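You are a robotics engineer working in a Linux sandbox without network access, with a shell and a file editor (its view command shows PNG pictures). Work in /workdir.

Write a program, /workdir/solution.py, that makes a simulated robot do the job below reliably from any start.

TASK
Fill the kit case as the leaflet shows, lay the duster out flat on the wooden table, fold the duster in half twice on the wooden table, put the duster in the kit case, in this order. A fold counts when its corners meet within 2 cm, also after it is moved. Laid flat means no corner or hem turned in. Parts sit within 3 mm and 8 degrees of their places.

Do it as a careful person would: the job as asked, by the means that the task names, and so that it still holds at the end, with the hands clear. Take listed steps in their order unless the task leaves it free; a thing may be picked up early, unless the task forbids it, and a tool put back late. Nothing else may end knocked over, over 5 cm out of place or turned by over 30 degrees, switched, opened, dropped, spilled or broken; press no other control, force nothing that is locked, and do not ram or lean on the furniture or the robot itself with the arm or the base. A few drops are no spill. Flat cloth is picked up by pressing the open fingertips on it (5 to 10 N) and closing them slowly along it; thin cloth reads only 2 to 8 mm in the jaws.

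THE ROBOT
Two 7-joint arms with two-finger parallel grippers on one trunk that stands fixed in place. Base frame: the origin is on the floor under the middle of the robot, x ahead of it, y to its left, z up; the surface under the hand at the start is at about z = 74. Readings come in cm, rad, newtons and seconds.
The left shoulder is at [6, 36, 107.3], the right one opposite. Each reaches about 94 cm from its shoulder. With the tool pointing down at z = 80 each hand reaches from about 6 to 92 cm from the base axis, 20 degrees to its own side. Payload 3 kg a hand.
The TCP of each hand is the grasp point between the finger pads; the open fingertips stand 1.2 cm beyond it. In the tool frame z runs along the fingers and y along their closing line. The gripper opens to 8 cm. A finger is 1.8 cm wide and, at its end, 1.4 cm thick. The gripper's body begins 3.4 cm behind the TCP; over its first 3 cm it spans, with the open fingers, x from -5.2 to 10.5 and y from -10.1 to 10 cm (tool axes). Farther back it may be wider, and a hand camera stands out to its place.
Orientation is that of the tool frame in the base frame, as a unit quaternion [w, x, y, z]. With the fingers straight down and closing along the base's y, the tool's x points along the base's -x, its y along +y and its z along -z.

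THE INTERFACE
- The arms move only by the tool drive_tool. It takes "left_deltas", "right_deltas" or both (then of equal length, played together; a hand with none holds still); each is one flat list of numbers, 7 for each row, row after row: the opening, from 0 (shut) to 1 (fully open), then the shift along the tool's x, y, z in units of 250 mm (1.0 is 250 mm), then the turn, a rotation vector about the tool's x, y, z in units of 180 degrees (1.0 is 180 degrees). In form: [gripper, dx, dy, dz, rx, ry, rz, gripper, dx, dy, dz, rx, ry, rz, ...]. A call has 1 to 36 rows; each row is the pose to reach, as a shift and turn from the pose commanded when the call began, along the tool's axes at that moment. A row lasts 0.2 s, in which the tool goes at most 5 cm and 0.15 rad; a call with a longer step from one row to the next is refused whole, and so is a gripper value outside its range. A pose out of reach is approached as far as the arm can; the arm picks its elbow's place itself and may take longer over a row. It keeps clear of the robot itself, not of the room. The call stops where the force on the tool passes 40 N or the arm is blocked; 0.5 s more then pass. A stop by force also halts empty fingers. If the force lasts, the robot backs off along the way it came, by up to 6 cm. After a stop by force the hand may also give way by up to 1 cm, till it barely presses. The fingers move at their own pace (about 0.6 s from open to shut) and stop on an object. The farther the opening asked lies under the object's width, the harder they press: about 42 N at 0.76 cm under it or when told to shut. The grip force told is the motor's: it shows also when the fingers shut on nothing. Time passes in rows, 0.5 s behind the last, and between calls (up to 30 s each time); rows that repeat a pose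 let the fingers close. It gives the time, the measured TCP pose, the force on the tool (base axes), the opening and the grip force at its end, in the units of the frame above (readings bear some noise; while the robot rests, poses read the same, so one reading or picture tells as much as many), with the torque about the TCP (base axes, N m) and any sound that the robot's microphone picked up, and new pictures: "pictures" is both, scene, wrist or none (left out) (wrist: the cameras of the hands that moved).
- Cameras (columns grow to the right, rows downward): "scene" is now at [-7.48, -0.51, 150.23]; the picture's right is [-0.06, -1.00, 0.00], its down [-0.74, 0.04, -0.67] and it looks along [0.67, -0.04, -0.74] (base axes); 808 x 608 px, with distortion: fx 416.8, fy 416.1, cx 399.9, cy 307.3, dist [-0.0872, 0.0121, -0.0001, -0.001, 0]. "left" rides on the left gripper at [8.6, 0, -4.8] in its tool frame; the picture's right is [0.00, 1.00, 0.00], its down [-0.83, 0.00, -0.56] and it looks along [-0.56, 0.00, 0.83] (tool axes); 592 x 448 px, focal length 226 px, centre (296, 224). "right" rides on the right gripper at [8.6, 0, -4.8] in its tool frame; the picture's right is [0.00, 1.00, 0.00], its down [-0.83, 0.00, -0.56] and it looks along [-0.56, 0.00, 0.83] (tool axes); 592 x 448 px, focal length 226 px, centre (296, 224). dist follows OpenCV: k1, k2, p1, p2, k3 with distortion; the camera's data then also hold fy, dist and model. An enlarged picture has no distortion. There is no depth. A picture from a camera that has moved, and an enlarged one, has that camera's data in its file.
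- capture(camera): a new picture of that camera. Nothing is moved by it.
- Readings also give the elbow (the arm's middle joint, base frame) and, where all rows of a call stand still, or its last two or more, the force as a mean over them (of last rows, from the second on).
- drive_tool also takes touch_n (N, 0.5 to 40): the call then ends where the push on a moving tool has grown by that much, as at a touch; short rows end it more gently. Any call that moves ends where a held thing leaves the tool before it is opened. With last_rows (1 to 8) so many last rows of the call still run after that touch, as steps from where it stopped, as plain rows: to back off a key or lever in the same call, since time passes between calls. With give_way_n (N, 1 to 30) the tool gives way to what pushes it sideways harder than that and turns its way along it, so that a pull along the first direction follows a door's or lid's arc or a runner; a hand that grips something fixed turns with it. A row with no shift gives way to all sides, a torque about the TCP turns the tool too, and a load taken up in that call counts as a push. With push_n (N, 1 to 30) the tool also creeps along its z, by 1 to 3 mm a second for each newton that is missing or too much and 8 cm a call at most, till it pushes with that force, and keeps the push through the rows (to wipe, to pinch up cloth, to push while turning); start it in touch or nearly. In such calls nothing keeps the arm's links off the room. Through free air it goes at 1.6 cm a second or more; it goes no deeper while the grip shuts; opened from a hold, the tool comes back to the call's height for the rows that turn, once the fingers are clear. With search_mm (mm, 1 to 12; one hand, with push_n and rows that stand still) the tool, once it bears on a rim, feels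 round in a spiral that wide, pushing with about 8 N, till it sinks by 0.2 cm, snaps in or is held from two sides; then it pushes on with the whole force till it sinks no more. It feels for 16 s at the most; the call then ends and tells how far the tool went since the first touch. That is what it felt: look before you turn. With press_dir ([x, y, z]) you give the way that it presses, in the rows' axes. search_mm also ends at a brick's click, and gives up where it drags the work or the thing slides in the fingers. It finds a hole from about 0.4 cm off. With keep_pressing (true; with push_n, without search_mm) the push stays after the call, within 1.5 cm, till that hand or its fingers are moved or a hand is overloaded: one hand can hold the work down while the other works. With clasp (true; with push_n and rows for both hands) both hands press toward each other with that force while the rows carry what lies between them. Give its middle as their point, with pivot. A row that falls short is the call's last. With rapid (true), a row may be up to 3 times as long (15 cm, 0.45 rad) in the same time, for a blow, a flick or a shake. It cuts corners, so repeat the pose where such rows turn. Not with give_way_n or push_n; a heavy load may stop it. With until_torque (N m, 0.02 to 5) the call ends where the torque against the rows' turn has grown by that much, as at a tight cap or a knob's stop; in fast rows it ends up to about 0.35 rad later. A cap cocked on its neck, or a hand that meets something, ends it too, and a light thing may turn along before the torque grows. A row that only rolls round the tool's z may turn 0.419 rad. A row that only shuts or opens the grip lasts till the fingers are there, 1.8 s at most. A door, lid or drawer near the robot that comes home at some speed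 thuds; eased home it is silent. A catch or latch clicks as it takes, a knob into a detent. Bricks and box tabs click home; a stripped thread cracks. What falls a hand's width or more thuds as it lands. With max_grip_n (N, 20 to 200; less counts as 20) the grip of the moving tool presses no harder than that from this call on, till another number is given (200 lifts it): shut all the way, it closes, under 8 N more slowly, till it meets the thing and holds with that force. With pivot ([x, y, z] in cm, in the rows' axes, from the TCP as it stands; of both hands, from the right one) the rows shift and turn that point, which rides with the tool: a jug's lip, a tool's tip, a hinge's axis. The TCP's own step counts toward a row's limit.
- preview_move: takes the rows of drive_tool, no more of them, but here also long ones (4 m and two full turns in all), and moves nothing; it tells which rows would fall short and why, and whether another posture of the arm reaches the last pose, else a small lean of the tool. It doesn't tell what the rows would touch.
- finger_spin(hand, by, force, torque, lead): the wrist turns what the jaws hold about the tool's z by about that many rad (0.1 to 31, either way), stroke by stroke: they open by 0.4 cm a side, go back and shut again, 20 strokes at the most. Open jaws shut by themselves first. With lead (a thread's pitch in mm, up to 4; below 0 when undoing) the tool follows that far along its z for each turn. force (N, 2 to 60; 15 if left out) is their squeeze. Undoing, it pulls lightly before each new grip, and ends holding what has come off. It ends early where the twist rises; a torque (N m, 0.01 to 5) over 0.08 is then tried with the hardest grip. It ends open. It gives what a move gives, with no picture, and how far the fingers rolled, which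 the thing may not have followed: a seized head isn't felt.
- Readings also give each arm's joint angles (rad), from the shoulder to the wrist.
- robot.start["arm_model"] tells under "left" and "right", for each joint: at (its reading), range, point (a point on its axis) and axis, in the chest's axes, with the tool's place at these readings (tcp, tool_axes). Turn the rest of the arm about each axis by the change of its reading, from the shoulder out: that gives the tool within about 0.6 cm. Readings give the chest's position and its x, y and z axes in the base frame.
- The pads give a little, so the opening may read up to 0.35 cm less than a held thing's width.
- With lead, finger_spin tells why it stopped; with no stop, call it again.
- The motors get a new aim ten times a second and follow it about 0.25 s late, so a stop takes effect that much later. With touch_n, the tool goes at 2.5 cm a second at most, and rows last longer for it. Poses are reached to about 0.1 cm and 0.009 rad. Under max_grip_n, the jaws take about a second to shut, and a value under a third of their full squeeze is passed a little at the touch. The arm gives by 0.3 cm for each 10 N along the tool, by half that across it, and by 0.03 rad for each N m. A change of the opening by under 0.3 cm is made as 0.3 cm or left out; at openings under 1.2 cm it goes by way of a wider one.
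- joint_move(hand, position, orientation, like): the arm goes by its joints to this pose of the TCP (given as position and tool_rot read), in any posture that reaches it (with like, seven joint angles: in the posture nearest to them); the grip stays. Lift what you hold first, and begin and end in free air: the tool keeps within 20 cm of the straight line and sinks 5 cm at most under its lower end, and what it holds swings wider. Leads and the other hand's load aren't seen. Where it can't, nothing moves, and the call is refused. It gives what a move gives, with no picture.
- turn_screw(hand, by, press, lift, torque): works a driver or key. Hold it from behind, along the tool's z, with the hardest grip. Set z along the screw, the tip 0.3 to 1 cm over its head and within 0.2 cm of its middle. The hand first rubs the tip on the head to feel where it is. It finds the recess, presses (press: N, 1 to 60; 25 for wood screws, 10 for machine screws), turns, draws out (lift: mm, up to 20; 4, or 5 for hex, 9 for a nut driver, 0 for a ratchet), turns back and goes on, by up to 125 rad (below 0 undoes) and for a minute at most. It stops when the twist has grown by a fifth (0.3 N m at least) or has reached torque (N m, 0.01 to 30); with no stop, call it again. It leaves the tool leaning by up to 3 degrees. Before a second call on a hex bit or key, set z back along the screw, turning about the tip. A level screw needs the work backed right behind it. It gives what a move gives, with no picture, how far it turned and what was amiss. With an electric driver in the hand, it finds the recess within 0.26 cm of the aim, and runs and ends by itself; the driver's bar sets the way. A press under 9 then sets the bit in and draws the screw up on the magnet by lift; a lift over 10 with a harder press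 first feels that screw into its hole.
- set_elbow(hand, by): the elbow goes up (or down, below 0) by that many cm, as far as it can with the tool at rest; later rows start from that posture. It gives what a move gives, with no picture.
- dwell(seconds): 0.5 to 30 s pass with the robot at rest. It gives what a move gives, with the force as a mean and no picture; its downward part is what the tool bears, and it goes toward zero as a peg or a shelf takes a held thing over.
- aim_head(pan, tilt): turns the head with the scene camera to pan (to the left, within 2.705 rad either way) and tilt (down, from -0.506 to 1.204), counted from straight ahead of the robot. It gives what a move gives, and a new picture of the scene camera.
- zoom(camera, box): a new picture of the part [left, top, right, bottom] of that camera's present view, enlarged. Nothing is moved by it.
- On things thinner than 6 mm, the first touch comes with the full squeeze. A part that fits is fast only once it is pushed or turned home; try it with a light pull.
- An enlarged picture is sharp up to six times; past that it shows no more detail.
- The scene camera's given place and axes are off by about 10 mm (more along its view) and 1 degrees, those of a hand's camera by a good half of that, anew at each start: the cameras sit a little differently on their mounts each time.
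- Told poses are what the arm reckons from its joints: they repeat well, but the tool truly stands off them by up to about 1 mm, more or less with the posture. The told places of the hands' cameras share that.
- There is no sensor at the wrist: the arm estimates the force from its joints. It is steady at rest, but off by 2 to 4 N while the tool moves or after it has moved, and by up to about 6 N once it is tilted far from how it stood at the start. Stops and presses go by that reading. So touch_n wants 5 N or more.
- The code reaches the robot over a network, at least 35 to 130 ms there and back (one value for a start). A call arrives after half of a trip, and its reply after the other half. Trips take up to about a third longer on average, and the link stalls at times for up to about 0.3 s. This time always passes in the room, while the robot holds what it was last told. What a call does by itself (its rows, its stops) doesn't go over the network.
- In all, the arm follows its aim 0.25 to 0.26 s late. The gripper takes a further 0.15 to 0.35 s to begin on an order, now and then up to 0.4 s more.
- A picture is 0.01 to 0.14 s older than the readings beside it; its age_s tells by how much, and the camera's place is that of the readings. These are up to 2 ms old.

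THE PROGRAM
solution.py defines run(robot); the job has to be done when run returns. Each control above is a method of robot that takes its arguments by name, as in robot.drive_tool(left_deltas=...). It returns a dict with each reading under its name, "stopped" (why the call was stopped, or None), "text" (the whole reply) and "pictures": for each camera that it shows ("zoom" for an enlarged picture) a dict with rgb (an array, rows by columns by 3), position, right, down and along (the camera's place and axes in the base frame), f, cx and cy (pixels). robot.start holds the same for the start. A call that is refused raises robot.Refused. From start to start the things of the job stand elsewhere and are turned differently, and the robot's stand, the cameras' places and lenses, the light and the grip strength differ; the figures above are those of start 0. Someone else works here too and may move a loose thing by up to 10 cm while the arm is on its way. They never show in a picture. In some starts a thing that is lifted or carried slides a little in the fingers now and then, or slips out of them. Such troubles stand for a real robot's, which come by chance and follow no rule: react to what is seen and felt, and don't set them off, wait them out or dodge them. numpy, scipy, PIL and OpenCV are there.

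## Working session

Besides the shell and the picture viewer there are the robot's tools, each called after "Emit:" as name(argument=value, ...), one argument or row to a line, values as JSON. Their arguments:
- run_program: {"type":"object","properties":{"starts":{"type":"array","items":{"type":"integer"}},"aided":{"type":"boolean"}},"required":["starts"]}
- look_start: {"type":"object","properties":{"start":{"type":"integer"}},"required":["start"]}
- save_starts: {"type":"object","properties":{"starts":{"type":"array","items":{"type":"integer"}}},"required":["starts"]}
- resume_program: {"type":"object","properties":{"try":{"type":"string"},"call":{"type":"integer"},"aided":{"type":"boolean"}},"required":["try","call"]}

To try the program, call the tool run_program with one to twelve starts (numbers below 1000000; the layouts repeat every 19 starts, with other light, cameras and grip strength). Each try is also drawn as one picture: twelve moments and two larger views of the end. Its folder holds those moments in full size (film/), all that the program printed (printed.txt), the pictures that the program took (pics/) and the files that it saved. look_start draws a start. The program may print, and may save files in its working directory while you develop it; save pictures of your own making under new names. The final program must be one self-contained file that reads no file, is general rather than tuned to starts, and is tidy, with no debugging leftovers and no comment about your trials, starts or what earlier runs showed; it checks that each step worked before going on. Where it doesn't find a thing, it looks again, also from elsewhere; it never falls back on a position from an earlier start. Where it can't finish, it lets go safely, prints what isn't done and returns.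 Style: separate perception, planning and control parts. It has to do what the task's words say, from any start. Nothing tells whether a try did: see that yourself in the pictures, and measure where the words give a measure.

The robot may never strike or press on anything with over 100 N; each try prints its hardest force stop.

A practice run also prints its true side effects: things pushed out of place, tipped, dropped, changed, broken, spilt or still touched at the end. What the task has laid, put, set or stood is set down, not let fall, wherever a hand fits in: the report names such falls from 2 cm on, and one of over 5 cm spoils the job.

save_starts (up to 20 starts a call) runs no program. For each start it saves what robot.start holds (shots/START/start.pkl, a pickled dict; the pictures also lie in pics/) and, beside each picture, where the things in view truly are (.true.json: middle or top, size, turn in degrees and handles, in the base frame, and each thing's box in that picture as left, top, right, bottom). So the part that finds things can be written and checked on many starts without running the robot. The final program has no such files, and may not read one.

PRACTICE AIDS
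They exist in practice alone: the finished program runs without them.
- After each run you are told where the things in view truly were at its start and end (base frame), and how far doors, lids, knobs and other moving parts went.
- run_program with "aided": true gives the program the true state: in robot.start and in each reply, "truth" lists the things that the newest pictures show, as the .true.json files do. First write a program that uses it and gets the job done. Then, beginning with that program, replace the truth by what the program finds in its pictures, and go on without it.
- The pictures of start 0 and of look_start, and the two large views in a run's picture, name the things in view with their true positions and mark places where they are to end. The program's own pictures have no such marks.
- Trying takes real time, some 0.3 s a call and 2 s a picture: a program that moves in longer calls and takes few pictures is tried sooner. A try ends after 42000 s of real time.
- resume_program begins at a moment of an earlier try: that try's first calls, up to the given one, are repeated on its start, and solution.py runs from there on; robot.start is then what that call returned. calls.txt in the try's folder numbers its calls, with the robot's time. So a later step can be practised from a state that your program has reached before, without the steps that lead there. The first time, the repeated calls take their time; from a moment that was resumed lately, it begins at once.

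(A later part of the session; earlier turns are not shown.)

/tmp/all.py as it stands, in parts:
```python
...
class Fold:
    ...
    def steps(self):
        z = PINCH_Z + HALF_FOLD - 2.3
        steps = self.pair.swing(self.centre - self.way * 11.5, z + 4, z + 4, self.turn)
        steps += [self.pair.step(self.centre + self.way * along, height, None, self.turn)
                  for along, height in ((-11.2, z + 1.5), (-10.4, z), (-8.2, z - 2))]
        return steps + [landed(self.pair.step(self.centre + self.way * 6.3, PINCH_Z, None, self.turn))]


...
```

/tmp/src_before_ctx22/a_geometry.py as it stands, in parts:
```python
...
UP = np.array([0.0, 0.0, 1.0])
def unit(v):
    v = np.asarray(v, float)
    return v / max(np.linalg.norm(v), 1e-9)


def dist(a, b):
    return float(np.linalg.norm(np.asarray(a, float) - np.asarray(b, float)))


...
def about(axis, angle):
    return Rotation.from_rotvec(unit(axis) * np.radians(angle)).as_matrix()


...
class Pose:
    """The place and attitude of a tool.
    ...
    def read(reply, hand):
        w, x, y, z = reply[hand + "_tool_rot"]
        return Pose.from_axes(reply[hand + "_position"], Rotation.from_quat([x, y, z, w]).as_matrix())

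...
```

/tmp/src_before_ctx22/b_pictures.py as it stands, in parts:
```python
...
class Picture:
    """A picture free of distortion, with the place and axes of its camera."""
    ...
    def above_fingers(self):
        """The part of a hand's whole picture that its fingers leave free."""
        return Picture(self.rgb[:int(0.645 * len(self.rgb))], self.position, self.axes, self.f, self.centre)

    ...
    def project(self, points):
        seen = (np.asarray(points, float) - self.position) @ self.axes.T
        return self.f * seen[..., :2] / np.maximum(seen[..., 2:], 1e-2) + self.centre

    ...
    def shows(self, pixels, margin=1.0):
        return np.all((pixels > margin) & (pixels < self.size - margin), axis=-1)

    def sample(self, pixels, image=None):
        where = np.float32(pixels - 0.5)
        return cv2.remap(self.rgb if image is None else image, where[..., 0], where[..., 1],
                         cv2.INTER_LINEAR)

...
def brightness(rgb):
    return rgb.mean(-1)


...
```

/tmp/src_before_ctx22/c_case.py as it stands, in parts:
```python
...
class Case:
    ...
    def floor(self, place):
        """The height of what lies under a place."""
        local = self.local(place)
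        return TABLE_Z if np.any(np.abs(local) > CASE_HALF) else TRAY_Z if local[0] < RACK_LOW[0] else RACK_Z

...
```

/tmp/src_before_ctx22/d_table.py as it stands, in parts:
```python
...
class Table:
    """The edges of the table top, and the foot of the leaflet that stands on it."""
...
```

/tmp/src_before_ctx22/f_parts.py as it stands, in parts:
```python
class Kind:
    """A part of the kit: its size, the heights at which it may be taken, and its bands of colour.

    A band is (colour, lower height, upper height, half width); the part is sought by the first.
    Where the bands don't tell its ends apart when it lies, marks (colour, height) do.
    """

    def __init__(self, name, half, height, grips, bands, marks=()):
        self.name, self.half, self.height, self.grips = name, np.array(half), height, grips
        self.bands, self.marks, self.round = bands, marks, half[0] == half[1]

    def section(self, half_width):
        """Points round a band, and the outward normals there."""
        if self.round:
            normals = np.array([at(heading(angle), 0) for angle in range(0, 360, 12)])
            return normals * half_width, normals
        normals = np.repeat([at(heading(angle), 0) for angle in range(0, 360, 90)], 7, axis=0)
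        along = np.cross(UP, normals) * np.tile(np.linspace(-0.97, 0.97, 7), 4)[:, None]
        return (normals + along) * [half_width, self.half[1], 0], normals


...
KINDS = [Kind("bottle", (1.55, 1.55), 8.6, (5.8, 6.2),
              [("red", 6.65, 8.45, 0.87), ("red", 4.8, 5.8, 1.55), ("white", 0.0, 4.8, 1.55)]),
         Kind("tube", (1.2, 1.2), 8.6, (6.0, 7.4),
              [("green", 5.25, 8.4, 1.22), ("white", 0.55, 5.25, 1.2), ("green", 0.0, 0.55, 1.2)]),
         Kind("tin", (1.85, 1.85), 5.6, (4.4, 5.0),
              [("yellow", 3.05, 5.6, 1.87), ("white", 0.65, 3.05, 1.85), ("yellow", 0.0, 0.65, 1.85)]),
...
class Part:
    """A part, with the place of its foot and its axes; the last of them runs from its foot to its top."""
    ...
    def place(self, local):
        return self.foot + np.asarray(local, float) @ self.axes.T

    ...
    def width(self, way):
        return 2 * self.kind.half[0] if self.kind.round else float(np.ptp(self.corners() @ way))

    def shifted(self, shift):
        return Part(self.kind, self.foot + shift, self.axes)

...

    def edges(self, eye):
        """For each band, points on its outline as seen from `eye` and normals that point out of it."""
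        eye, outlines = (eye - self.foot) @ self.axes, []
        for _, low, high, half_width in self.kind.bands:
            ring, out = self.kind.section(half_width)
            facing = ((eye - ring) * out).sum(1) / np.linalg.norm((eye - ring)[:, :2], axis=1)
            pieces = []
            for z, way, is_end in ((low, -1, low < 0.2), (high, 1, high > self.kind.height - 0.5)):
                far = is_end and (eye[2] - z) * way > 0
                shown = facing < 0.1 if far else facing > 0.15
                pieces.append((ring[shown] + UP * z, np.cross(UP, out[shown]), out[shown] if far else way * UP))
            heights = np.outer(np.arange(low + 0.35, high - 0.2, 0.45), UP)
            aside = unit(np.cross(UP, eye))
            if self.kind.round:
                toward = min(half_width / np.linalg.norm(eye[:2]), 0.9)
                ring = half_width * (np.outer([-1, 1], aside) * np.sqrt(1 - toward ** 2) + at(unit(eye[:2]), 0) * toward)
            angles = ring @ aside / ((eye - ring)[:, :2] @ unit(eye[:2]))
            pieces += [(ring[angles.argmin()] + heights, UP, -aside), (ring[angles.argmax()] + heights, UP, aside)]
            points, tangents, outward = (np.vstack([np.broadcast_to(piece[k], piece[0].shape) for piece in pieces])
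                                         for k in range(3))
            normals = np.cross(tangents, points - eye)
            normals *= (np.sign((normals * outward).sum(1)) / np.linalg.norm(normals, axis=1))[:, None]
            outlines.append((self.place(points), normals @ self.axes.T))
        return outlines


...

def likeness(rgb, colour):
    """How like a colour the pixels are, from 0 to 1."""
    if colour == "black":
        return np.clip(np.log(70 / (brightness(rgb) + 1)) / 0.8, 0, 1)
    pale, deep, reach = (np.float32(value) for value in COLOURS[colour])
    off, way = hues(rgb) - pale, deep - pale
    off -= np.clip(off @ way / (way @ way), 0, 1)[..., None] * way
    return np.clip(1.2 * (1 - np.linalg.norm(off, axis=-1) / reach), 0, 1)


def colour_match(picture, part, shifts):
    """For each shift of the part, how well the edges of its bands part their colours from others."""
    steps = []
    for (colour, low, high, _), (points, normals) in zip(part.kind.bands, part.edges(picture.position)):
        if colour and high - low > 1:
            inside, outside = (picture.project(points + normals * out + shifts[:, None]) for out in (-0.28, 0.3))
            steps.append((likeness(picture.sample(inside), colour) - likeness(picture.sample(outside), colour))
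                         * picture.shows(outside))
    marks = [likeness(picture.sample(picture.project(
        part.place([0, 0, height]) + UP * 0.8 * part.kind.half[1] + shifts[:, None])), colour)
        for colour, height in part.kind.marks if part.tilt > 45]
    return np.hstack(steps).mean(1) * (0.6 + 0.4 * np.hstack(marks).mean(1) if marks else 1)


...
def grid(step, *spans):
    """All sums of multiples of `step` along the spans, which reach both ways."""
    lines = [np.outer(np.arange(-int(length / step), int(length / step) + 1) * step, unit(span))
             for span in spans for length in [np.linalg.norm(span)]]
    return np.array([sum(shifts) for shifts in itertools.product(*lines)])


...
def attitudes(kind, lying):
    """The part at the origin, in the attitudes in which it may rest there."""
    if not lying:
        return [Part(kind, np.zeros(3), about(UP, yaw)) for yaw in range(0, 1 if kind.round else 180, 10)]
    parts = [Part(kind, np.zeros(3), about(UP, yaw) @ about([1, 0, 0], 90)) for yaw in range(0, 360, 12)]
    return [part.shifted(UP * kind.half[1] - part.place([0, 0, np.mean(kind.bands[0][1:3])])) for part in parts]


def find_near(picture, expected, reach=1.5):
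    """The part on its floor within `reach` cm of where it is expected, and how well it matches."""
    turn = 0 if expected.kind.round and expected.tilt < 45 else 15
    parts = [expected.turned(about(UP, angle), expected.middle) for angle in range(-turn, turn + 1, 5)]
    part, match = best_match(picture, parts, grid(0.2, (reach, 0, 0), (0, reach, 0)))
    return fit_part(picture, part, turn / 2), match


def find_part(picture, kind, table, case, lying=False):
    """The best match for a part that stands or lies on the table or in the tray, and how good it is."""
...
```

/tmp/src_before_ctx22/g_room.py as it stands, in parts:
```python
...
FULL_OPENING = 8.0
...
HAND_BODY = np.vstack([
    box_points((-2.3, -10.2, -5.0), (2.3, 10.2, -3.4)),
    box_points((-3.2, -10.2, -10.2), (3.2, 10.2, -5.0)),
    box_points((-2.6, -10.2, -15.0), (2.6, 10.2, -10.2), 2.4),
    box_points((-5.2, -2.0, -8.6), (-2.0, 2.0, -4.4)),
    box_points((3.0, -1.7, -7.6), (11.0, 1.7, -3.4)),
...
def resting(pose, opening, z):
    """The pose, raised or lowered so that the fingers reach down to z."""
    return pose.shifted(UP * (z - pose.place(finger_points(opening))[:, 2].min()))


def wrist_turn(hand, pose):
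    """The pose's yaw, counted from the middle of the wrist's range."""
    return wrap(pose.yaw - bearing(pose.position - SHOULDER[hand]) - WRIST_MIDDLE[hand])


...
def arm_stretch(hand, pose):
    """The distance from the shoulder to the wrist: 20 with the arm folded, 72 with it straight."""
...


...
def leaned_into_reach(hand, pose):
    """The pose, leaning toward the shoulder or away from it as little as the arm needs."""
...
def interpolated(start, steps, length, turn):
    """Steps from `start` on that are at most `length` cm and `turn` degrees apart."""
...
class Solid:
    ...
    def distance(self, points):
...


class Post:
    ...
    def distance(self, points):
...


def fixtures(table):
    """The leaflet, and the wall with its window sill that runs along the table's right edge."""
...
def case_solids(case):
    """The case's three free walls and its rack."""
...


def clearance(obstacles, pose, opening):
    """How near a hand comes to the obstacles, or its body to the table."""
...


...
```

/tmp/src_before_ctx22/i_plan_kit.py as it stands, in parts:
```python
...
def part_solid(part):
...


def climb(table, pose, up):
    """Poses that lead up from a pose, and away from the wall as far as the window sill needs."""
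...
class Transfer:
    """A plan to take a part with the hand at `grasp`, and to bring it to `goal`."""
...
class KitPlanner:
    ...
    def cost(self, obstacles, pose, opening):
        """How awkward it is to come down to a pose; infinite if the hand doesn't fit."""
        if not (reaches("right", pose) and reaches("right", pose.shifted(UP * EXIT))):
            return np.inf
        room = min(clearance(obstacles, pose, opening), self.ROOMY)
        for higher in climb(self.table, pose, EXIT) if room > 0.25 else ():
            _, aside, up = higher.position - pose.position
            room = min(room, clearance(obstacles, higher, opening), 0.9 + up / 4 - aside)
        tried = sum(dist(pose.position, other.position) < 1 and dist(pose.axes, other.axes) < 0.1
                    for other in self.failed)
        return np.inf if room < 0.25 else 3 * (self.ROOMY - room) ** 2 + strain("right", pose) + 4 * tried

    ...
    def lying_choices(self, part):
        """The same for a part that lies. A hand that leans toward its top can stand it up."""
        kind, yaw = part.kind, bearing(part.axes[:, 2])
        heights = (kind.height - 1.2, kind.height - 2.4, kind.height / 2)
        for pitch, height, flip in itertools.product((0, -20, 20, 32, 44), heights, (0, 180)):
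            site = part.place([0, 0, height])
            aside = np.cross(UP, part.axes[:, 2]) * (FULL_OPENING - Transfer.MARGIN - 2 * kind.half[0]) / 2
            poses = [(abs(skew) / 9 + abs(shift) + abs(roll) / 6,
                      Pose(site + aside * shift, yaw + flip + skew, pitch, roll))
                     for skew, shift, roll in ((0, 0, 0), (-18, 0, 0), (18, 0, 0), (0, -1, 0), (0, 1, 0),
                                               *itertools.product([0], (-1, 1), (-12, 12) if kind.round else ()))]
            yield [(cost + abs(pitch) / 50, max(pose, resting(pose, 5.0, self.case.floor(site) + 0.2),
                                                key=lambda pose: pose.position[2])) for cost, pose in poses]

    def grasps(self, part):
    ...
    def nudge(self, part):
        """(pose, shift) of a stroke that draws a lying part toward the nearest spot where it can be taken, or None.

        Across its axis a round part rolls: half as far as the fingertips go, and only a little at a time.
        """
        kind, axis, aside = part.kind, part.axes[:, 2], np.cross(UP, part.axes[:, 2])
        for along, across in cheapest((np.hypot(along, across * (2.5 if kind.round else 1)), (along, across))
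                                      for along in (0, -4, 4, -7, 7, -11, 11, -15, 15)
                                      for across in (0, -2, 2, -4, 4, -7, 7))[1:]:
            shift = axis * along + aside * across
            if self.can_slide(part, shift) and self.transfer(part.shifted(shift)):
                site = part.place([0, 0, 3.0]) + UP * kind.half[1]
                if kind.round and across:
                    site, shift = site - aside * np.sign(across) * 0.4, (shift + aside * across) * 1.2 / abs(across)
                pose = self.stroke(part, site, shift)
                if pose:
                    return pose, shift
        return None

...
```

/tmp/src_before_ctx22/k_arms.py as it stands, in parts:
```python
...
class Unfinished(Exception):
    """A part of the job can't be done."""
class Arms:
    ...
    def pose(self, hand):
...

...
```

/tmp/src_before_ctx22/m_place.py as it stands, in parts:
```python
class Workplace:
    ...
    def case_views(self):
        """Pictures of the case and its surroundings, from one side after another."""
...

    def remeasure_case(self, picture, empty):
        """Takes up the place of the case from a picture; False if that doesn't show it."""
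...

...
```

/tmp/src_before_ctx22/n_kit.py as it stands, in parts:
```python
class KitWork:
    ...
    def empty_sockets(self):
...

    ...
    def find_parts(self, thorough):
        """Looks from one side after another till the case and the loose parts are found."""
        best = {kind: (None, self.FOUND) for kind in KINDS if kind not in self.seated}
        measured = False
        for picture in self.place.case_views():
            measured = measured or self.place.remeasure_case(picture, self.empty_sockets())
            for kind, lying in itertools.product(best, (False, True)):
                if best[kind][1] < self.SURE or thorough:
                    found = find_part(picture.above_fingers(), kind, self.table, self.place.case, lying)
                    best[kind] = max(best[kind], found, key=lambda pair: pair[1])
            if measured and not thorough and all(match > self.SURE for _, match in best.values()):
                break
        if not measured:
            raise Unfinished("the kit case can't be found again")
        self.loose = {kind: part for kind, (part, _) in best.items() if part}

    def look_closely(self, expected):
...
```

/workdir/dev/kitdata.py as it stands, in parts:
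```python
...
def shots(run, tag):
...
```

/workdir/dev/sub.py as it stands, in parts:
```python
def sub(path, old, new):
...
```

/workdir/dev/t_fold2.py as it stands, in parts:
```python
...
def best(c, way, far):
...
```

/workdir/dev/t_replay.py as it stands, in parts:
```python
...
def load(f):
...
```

```bash
cd /workdir; cat > /tmp/e.py <<'E'
exec(open('dev/sub.py').read())
f='src/f_parts.py'
sub(f,'''    Where the bands don't tell its ends apart when it lies, marks (colour, height) do.
''','''    Where the bands don't tell its ends apart, marks (colour, height) do.
''')
sub(f,'''    def edges(self, eye):
''','''    def marks(self, eye):
        """For each mark that shows from `eye`, its colour and points on it."""
        ring, out = self.kind.section(self.kind.half[0])
        shown = (out @ unit((eye - self.middle) @ self.axes) > 0.2) & (np.abs(ring[:, 0]) < 0.7 * self.kind.half[0])
        if not shown.any() or self.kind.round and self.tilt < 45:
            return []
        return [(colour, self.place(ring[shown] + UP * height)) for colour, height in self.kind.marks]

    def edges(self, eye):
''')
sub(f,'''            steps.append((likeness(picture.sample(inside), colour) - likeness(picture.sample(outside), colour))
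                         * picture.shows(outside))
    marks = [likeness(picture.sample(picture.project(
        part.place([0, 0, height]) + UP * 0.8 * part.kind.half[1] + shifts[:, None])), colour)
        for colour, height in part.kind.marks if part.tilt > 45]
''','''            own, around = picture.sample(inside), picture.sample(outside)
            glare = np.maximum(np.median(brightness(around), axis=1) / GLARE, 1)[:, None, None]
            steps.append((likeness(own / glare, colour) - likeness(around / glare, colour)) * picture.shows(outside))
    marks = [likeness(picture.sample(picture.project(points + shifts[:, None])), colour)
             for colour, points in part.marks(picture.position)]
''')
sub(f,'''

def likeness(rgb, colour):''','''GLARE = 105                          # surroundings brighter than this make black look grey


def likeness(rgb, colour):''')
sub(f,'''    parts = [Part(kind, np.zeros(3), about(UP, yaw) @ about([1, 0, 0], 90)) for yaw in range(0, 360, 12)]
    return [part.shifted(UP * kind.half[1] - part.place([0, 0, np.mean(kind.bands[0][1:3])])) for part in parts]
''','''    parts = [Part(kind, np.zeros(3), about(UP, yaw) @ about([1, 0, 0], 90) @ about(UP, spin))
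             for yaw in range(0, 360, 12) for spin in ((0,) if kind.round else (0, 90))]
    return [part.shifted(UP * part.width(UP) / 2 - part.place([0, 0, np.mean(kind.bands[0][1:3])])) for part in parts]
''')
open(f,'a').write('''

def likeliest(pictures, parts):
    """The one of several guesses at a part on which the pictures agree most."""
    shifts = grid(0.25, (0.5, 0, 0), (0, 0.5, 0))
    return max(parts, key=lambda part: sum(colour_match(picture, part, shifts).max() for picture in pictures))
''')
f='src/n_kit.py'
sub(f,'''        best = {kind: (None, self.FOUND) for kind in KINDS if kind not in self.seated}
        measured = False
        for picture in self.place.case_views():
            measured = measured or self.place.remeasure_case(picture, self.empty_sockets())
            for kind, lying in itertools.product(best, (False, True)):
                if best[kind][1] < self.SURE or thorough:
                    found = find_part(picture.above_fingers(), kind, self.table, self.place.case, lying)
                    best[kind] = max(best[kind], found, key=lambda pair: pair[1])
            if measured and not thorough and all(match > self.SURE for _, match in best.values()):
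                break
        if not measured:
            raise Unfinished("the kit case can't be found again")
        self.loose = {kind: part for kind, (part, _) in best.items() if part}
''','''        guesses = {kind: [] for kind in KINDS if kind not in self.seated}
        pictures, sure, measured = [], set(), False
        for picture in self.place.case_views():
            measured = measured or self.place.remeasure_case(picture, self.empty_sockets())
            pictures.append(picture.above_fingers())
            for kind, lying in itertools.product(guesses, (False, True)):
                if kind not in sure:
                    part, match = find_part(pictures[-1], kind, self.table, self.place.case, lying)
                    guesses[kind] += [part] * (match > self.FOUND)
                    sure |= {kind} if match > self.SURE and not thorough else set()
            if measured and len(sure) == len(guesses):
                break
        if not measured:
            raise Unfinished("the kit case can't be found again")
        self.loose = {kind: likeliest(pictures, parts) for kind, parts in guesses.items() if parts}
''')
f='src/i_plan_kit.py'
sub(f,'''            site = part.place([0, 0, height])
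            aside = np.cross(UP, part.axes[:, 2]) * (FULL_OPENING - Transfer.MARGIN - 2 * kind.half[0]) / 2
            poses = [(abs(skew) / 9 + abs(shift) + abs(roll) / 6,
                      Pose(site + aside * shift, yaw + flip + skew, pitch, roll))
                     for skew, shift, roll in ((0, 0, 0), (-18, 0, 0), (18, 0, 0), (0, -1, 0), (0, 1, 0),
                                               *itertools.product([0], (-1, 1), (-12, 12) if kind.round else ()))]
            yield [(cost + abs(pitch) / 50, max(pose, resting(pose, 5.0, self.case.floor(site) + 0.2),
                                                key=lambda pose: pose.position[2])) for cost, pose in poses]
''','''            site = part.place([0, 0, height]) + UP * (1.4 if part.width(UP) > 5 else 0)
            poses = [(abs(skew) / 9 + abs(shift) + abs(roll) / 6,
                      Pose(site + aside * shift, yaw + flip + skew, pitch, roll)) for skew, shift, roll in variants]
            if clearance([part_solid(part)], poses[0][1], 2 * FULL_OPENING) > 0.1:
                yield [(cost + abs(pitch) / 50, max(pose, resting(pose, 5.0, self.case.floor(site) + 0.2),
                                                    key=lambda pose: pose.position[2])) for cost, pose in poses]
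''')
sub(f,'''        heights = (kind.height - 1.2, kind.height - 2.4, kind.height / 2)
''','''        heights = (kind.height - 1.2, kind.height - 2.4, kind.height / 2)
        aside = np.cross(UP, part.axes[:, 2]) * (FULL_OPENING - Transfer.MARGIN - 2 * kind.half[0]) / 2
        variants = [(0, 0, 0)]
        if kind.round:
            variants += [(-18, 0, 0), (18, 0, 0), *itertools.product([0], (-1, 1), (0, -12, 12))]
''')
sub(f,'''part.place([0, 0, 3.0]) + UP * kind.half[1]''','''part.place([0, 0, 3.0]) + UP * part.width(UP) / 2''')
sub(f,'''dist(pose.position, other.position) < 1 and dist(pose.axes, other.axes) < 0.1''','''dist(pose.position, other.position) < 1.5 and dist(pose.axes, other.axes) < 0.6''')
E
python3 /tmp/e.py; cat > dev/t_multi.py <<'E'
import glob, pickle, sys, time
for f in sorted(glob.glob((sys.argv[1] if sys.argv[1:] else '/workdir/src')+'/*.py')): exec(open(f).read())
np.set_printoptions(precision=1, suppress=True, linewidth=200)
NAMES = dict(bottle='contact fluid bottle', tube='swab tube', tin='polish tin', brush='dust brush', cartridge='cleaning cartridge')
def pic(d): return Picture(np.float32(d['rgb']), d['position'], d['axes'], d['f'], d['centre'])
for run in sorted(glob.glob('runs/080_*')):
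    D=pickle.load(open(f'{run}/shots.pkl','rb')); T=Table.__new__(Table); vars(T).update(D['table']); case=Case(*D['case'])
    groups=[]; last=None
    for s in D['shots']:
        if s['tag']=='over':
            if last!='over' or len(groups[-1])==5: groups.append([])
            groups[-1].append(s)
        last=s['tag']
    for kind in KINDS[3:]:
        out=[]
        for g in [groups[0]]+[g for g in groups[1:] if len(g)>=2][:2]:
            ts=[s['truth'].get(NAMES[kind.name]) for s in g]; t=[t for t in ts if t][-1]
            if t['centre'][2]>78.5: continue
            ps=[pic(s['picture']).above_fingers() for s in g]; F=[find_part(p,kind,T,case,l) for p in ps for l in (False,True)]
            parts=[p for p,m in F if m>.4]
            if not parts: out.append('none'); continue
            b=likeliest(ps,parts) if 'likeliest' in globals() else max(F,key=lambda f:f[1])[0]
            out.append((len(g),round(t['tilt']),round(b.tilt),round(dist(b.middle,t['centre']),1),[round(100*m) for _,m in F[:4]]))
        C=[]
        for s in D['shots']:
            if s['tag']=='close' and s['kind']==kind.name and len(C)<4:
                p,m=find_near(pic(s['picture']),Part(kind,*s['expect'])); C.append(round(100*m))
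        print(run[9:],kind.name[:4],*out,'close',C,flush=True)
E
(python3 dev/t_multi.py /tmp/src_before_ctx22 > /tmp/old.txt &) ; python3 dev/t_multi.py > /tmp/new.txt; paste -d'\n' /tmp/old.txt /tmp/new.txt | cut -c1-160
```

```text
start0 brus (1, 0, 0, 0.1, [77, 45]) (2, 0, 0, 0.1, [78, 38, 75, 45]) (5, 0, 0, 0.1, [31, 31, 86, 58]) close [61]
start0 brus (1, 0, 0, 0.1, [77, 45]) (2, 0, 0, 0.1, [78, 35, 75, 45]) (5, 0, 0, 0.1, [31, 31, 86, 58]) close [61]
start0 cart (1, 0, 0, 0.1, [91, 46]) (2, 90, 90, 0.1, [47, 52, 42, 74]) (5, 90, 90, 5.7, [49, 63, 37, 72]) close [97, 35, 64, 42]
start0 cart (1, 0, 0, 0.1, [91, 58]) (2, 90, 90, 0.1, [32, 51, 30, 74]) (5, 90, 90, 5.7, [37, 63, 30, 72]) close [97, 28, 62, 42]
start1 brus (1, 0, 0, 0.1, [78, 43]) (2, 0, 0, 0.1, [79, 44, 80, 44]) (2, 0, 0, 0.1, [82, 43, 64, 29]) close []
start1 brus (1, 0, 0, 0.1, [78, 43]) (2, 0, 0, 0.1, [79, 44, 80, 44]) (2, 0, 0, 0.2, [82, 43, 64, 29]) close []
start1 cart (1, 0, 0, 0.1, [69, 48]) (2, 0, 0, 0.1, [75, 55, 75, 53]) (2, 0, 0, 0.1, [75, 55, 66, 30]) close []
start1 cart (1, 0, 0, 0.1, [64, 51]) (2, 0, 0, 0.1, [74, 53, 75, 53]) (2, 0, 0, 0.1, [75, 53, 66, 60]) close []
start11 brus (1, 0, 0, 0.3, [75, 42]) close []
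start11 brus (1, 0, 0, 0.3, [75, 42]) close []
start11 cart (1, 0, 0, 0.1, [87, 24]) close []
start11 cart (1, 0, 0, 0.1, [87, 81]) close []
start13 brus (1, 0, 0, 0.2, [77, 43]) close []
start13 brus (1, 0, 0, 0.2, [77, 44]) close []
start13 cart (1, 0, 0, 0.1, [92, 37]) close []
start13 cart (1, 0, 0, 0.1, [91, 33]) close []
start15 brus (1, 0, 0, 0.2, [72, 42]) (2, 0, 0, 0.1, [69, 43, 59, 27]) close []
start15 brus (1, 0, 0, 0.2, [72, 43]) (2, 0, 0, 0.1, [69, 43, 59, 27]) close []
start15 cart (1, 0, 0, 0.2, [84, 52]) (2, 90, 0, 0.5, [56, 34, 82, 25]) close [96, 71, 74, 72]
start15 cart (1, 0, 0, 0.2, [84, 50]) (2, 90, 90, 0.0, [45, 59, 82, 80]) close [95, 56, 62, 60]
start16 brus (1, 0, 0, 0.2, [64, 39]) (5, 90, 90, 0.1, [32, 36, 36, 42]) (5, 90, 90, 0.1, [29, 35, 32, 45]) close [71, 72, 13, 18]
start16 brus (1, 0, 0, 0.2, [64, 39]) (5, 90, 90, 0.1, [32, 36, 36, 42]) (5, 90, 90, 0.2, [28, 36, 32, 46]) close [71, 72, 37, 38]
start16 cart (1, 0, 0, 0.1, [80, 24]) (5, 0, 0, 0.1, [80, 24, 70, 36]) (5, 0, 0, 0.2, [79, 24, 71, 37]) close []
start16 cart (1, 0, 0, 0.1, [80, 71]) (5, 0, 0, 0.2, [80, 73, 70, 46]) (5, 0, 0, 0.2, [79, 73, 70, 45]) close []
start18 brus (1, 0, 0, 0.3, [77, 46]) (2, 0, 0, 0.1, [28, 34, 84, 60]) (2, 0, 0, 0.1, [35, 31, 82, 54]) close [85]
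start18 brus (1, 0, 0, 0.3, [77, 48]) (2, 0, 0, 0.1, [28, 36, 85, 60]) (2, 0, 0, 0.1, [35, 37, 84, 59]) close [85]
start18 cart (1, 0, 0, 0.3, [79, 40]) (2, 90, 0, 0.7, [66, 38, 57, 41]) (2, 90, 0, 0.7, [67, 33, 56, 41]) close [89]
start18 cart (1, 0, 0, 0.3, [78, 60]) (2, 90, 90, 0.1, [53, 78, 46, 81]) (2, 90, 90, 0.1, [53, 78, 45, 80]) close [89]
start2 brus (1, 0, 0, 0.1, [82, 50]) (2, 0, 0, 0.1, [73, 43, 77, 43]) (5, 0, 0, 0.1, [26, 32, 73, 48]) close [68]
start2 brus (1, 0, 0, 0.1, [82, 50]) (2, 0, 0, 0.1, [73, 41, 77, 43]) (5, 0, 0, 0.1, [26, 32, 74, 49]) close [68]
start2 cart (1, 0, 0, 0.1, [79, 38]) (2, 0, 0, 0.1, [76, 37, 82, 41]) (5, 0, 0, 0.2, [77, 36, 88, 42]) close []
start2 cart (1, 0, 0, 0.1, [79, 61]) (2, 0, 0, 0.1, [75, 58, 81, 57]) (5, 0, 0, 0.2, [77, 61, 88, 56]) close []
start3 brus (2, 0, 0, 0.2, [56, 36, 68, 31]) (2, 0, 0, 0.3, [79, 43, 70, 33]) close []
start3 brus (2, 0, 0, 0.3, [56, 36, 68, 31]) (2, 0, 0, 0.2, [79, 43, 70, 33]) close []
start3 cart (2, 0, 0, 0.2, [70, 49, 81, 34]) (2, 0, 0, 0.2, [67, 47, 80, 34]) close []
start3 cart (2, 0, 0, 0.3, [70, 49, 81, 58]) (2, 0, 0, 0.3, [67, 47, 79, 55]) close []
start5 brus (1, 0, 0, 0.1, [82, 48]) (5, 0, 0, 0.1, [81, 47, 73, 38]) close []
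start5 brus (1, 0, 0, 0.1, [82, 48]) (5, 0, 0, 0.0, [81, 47, 73, 38]) close []
start5 cart (1, 0, 0, 0.1, [79, 34]) (5, 90, 0, 0.7, [69, 27, 58, 35]) close [85, 39, 75, 44]
start5 cart (1, 0, 0, 0.1, [79, 74]) (5, 90, 90, 0.1, [69, 73, 52, 66]) close [85, 39, 75, 44]
start7 brus (1, 0, 0, 0.1, [80, 43]) (2, 90, 90, 0.2, [46, 80, 50, 88]) (2, 90, 90, 0.3, [26, 32, 28, 64]) close [74, 76, 26, 23]
start7 brus (1, 0, 0, 0.1, [80, 43]) (2, 90, 90, 0.2, [46, 78, 50, 87]) (2, 90, 90, 0.3, [26, 33, 27, 61]) close [74, 74, 41, 43]
start7 cart (1, 0, 0, 0.0, [82, 36]) (2, 0, 0, 0.1, [82, 37, 81, 37]) (2, 0, 0, 0.1, [82, 39, 91, 46]) close []
start7 cart (1, 0, 0, 0.0, [82, 59]) (2, 0, 0, 0.1, [82, 59, 81, 57]) (2, 0, 0, 0.1, [82, 60, 91, 55]) close []
start9 brus (1, 0, 0, 0.2, [67, 41]) close []
start9 brus (1, 0, 0, 0.2, [67, 41]) close []
start9 cart (1, 0, 0, 0.4, [72, 46]) close []
start9 cart (1, 0, 0, 0.4, [72, 49]) close []
```

```bash
cd /workdir; grep -n "HOPFAIL" -B4 runs/080_start5/log.txt | head -8 | cut -c1-200; tail -8 runs/080_start5/calls.txt | cut -c1-200; cat > /tmp/t.py <<'E'
import glob, pickle, sys
for f in sorted(glob.glob('/workdir/src/*.py')): exec(open(f).read())
D=pickle.load(open('runs/080_start5/shots.pkl','rb')); T=Table.__new__(Table); vars(T).update(D['table']); case=Case(*D['case'])
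ob=fixtures(T)+case_solids(case); print(T.right)
start=Pose((65.8,-68.7,90.9),141,44); goal=Pose((46.9,-33,109),0,5)
print([round(o.distance(start.place(HAND_BODY)),1) for o in ob], wrist_turn('right',start), arm_stretch('right',start))
for height in (94,104):
    up=[leaned_into_reach("right", h) for h in climb(T,start,height-start.position[2])]
    print([(p.position.round(1).tolist(),p.angles.round().tolist()) for p in up])
    print([round(clearance(ob,s['right'],0),1) for s in interpolated({'right':start},[{'right':p} for p in up+[goal]],3,10)])
E
python3 /tmp/t.py
```

```text
90-   #129 t=205.2 r6  r [ 65.82 -69.42  82.95] a=[141  44   0] F=[ 0 -1  0] w=3.48 e=-7 
91-   #130 t=206.9 r7 {'touch_n': 8} r [ 65.86 -69.44  81.38] a=[141  44   0] F=[0 0 0] w=3.48 e=-7 STOP in row 6 (right hand): the force on the tool changed by as much as was asked; the commanded pos
92-   #131 t=208.9 r7  r [ 65.82 -68.68  90.85] a=[141  44   0] F=[ 0 -1  1] w=3.48 e=-4 
93-TAKE False cartridge 3.48 1.7
94:HOPFAIL [ 55.96 -55.02 109.  ] [-90.   5.   0.] None
95:HOPFAIL [ 46.97 -60.04 109.  ] [0. 5. 0.] None
96:HOPFAIL [ 65.96 -54.99 109.  ] [-60.   5.   0.] None
97:HOPFAIL [ 46.9  -33.04 109.  ] [0. 5. 0.] None
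124 194.7 s zoom
125 195.3 s preview_move
126 203.2 s drive_tool
127 203.3 s capture
128 203.4 s zoom
129 205.2 s drive_tool
130 206.9 s drive_tool
131 208.9 s drive_tool
-78.2500000000002
[15.8, 2.1, 0.9, 17.9, 17.5, 13.9, 12.5] 124.67084161265313 48.16984132390546
[([65.8, -67.3, 94.0], [143.0, 26.0, 4.0])]
[0.2, 0.1, 3.1, 4.5, 6.0, 7.7, 9.6, 11.6, 13.5, 15.5, 17.9, 20.5, 22.9, 24.2, 25.8, 27.6, 28.8, 29.7]
[([65.8, -67.3, 93.5], [143.0, 26.0, 4.0]), ([65.8, -67.0, 96.1], [143.0, 28.0, 4.0]), ([65.8, -67.0, 98.8], [143.0, 30.0, 3.0]), ([65.8, -67.0, 101.4], [143.0, 32.0, 3.0]), ([65.8, -67.0, 104.0], [143.0, 34.0, 2.0])]
[0.2, 0.1, 0.4, 0.5, 1.7, 2.9, 4.5, 6.9, 8.8, 9.6, 10.5, 12.4, 14.2, 16.2, 18.4, 20.9, 23.2, 24.4, 25.9, 27.7, 29.4, 29.7]
```

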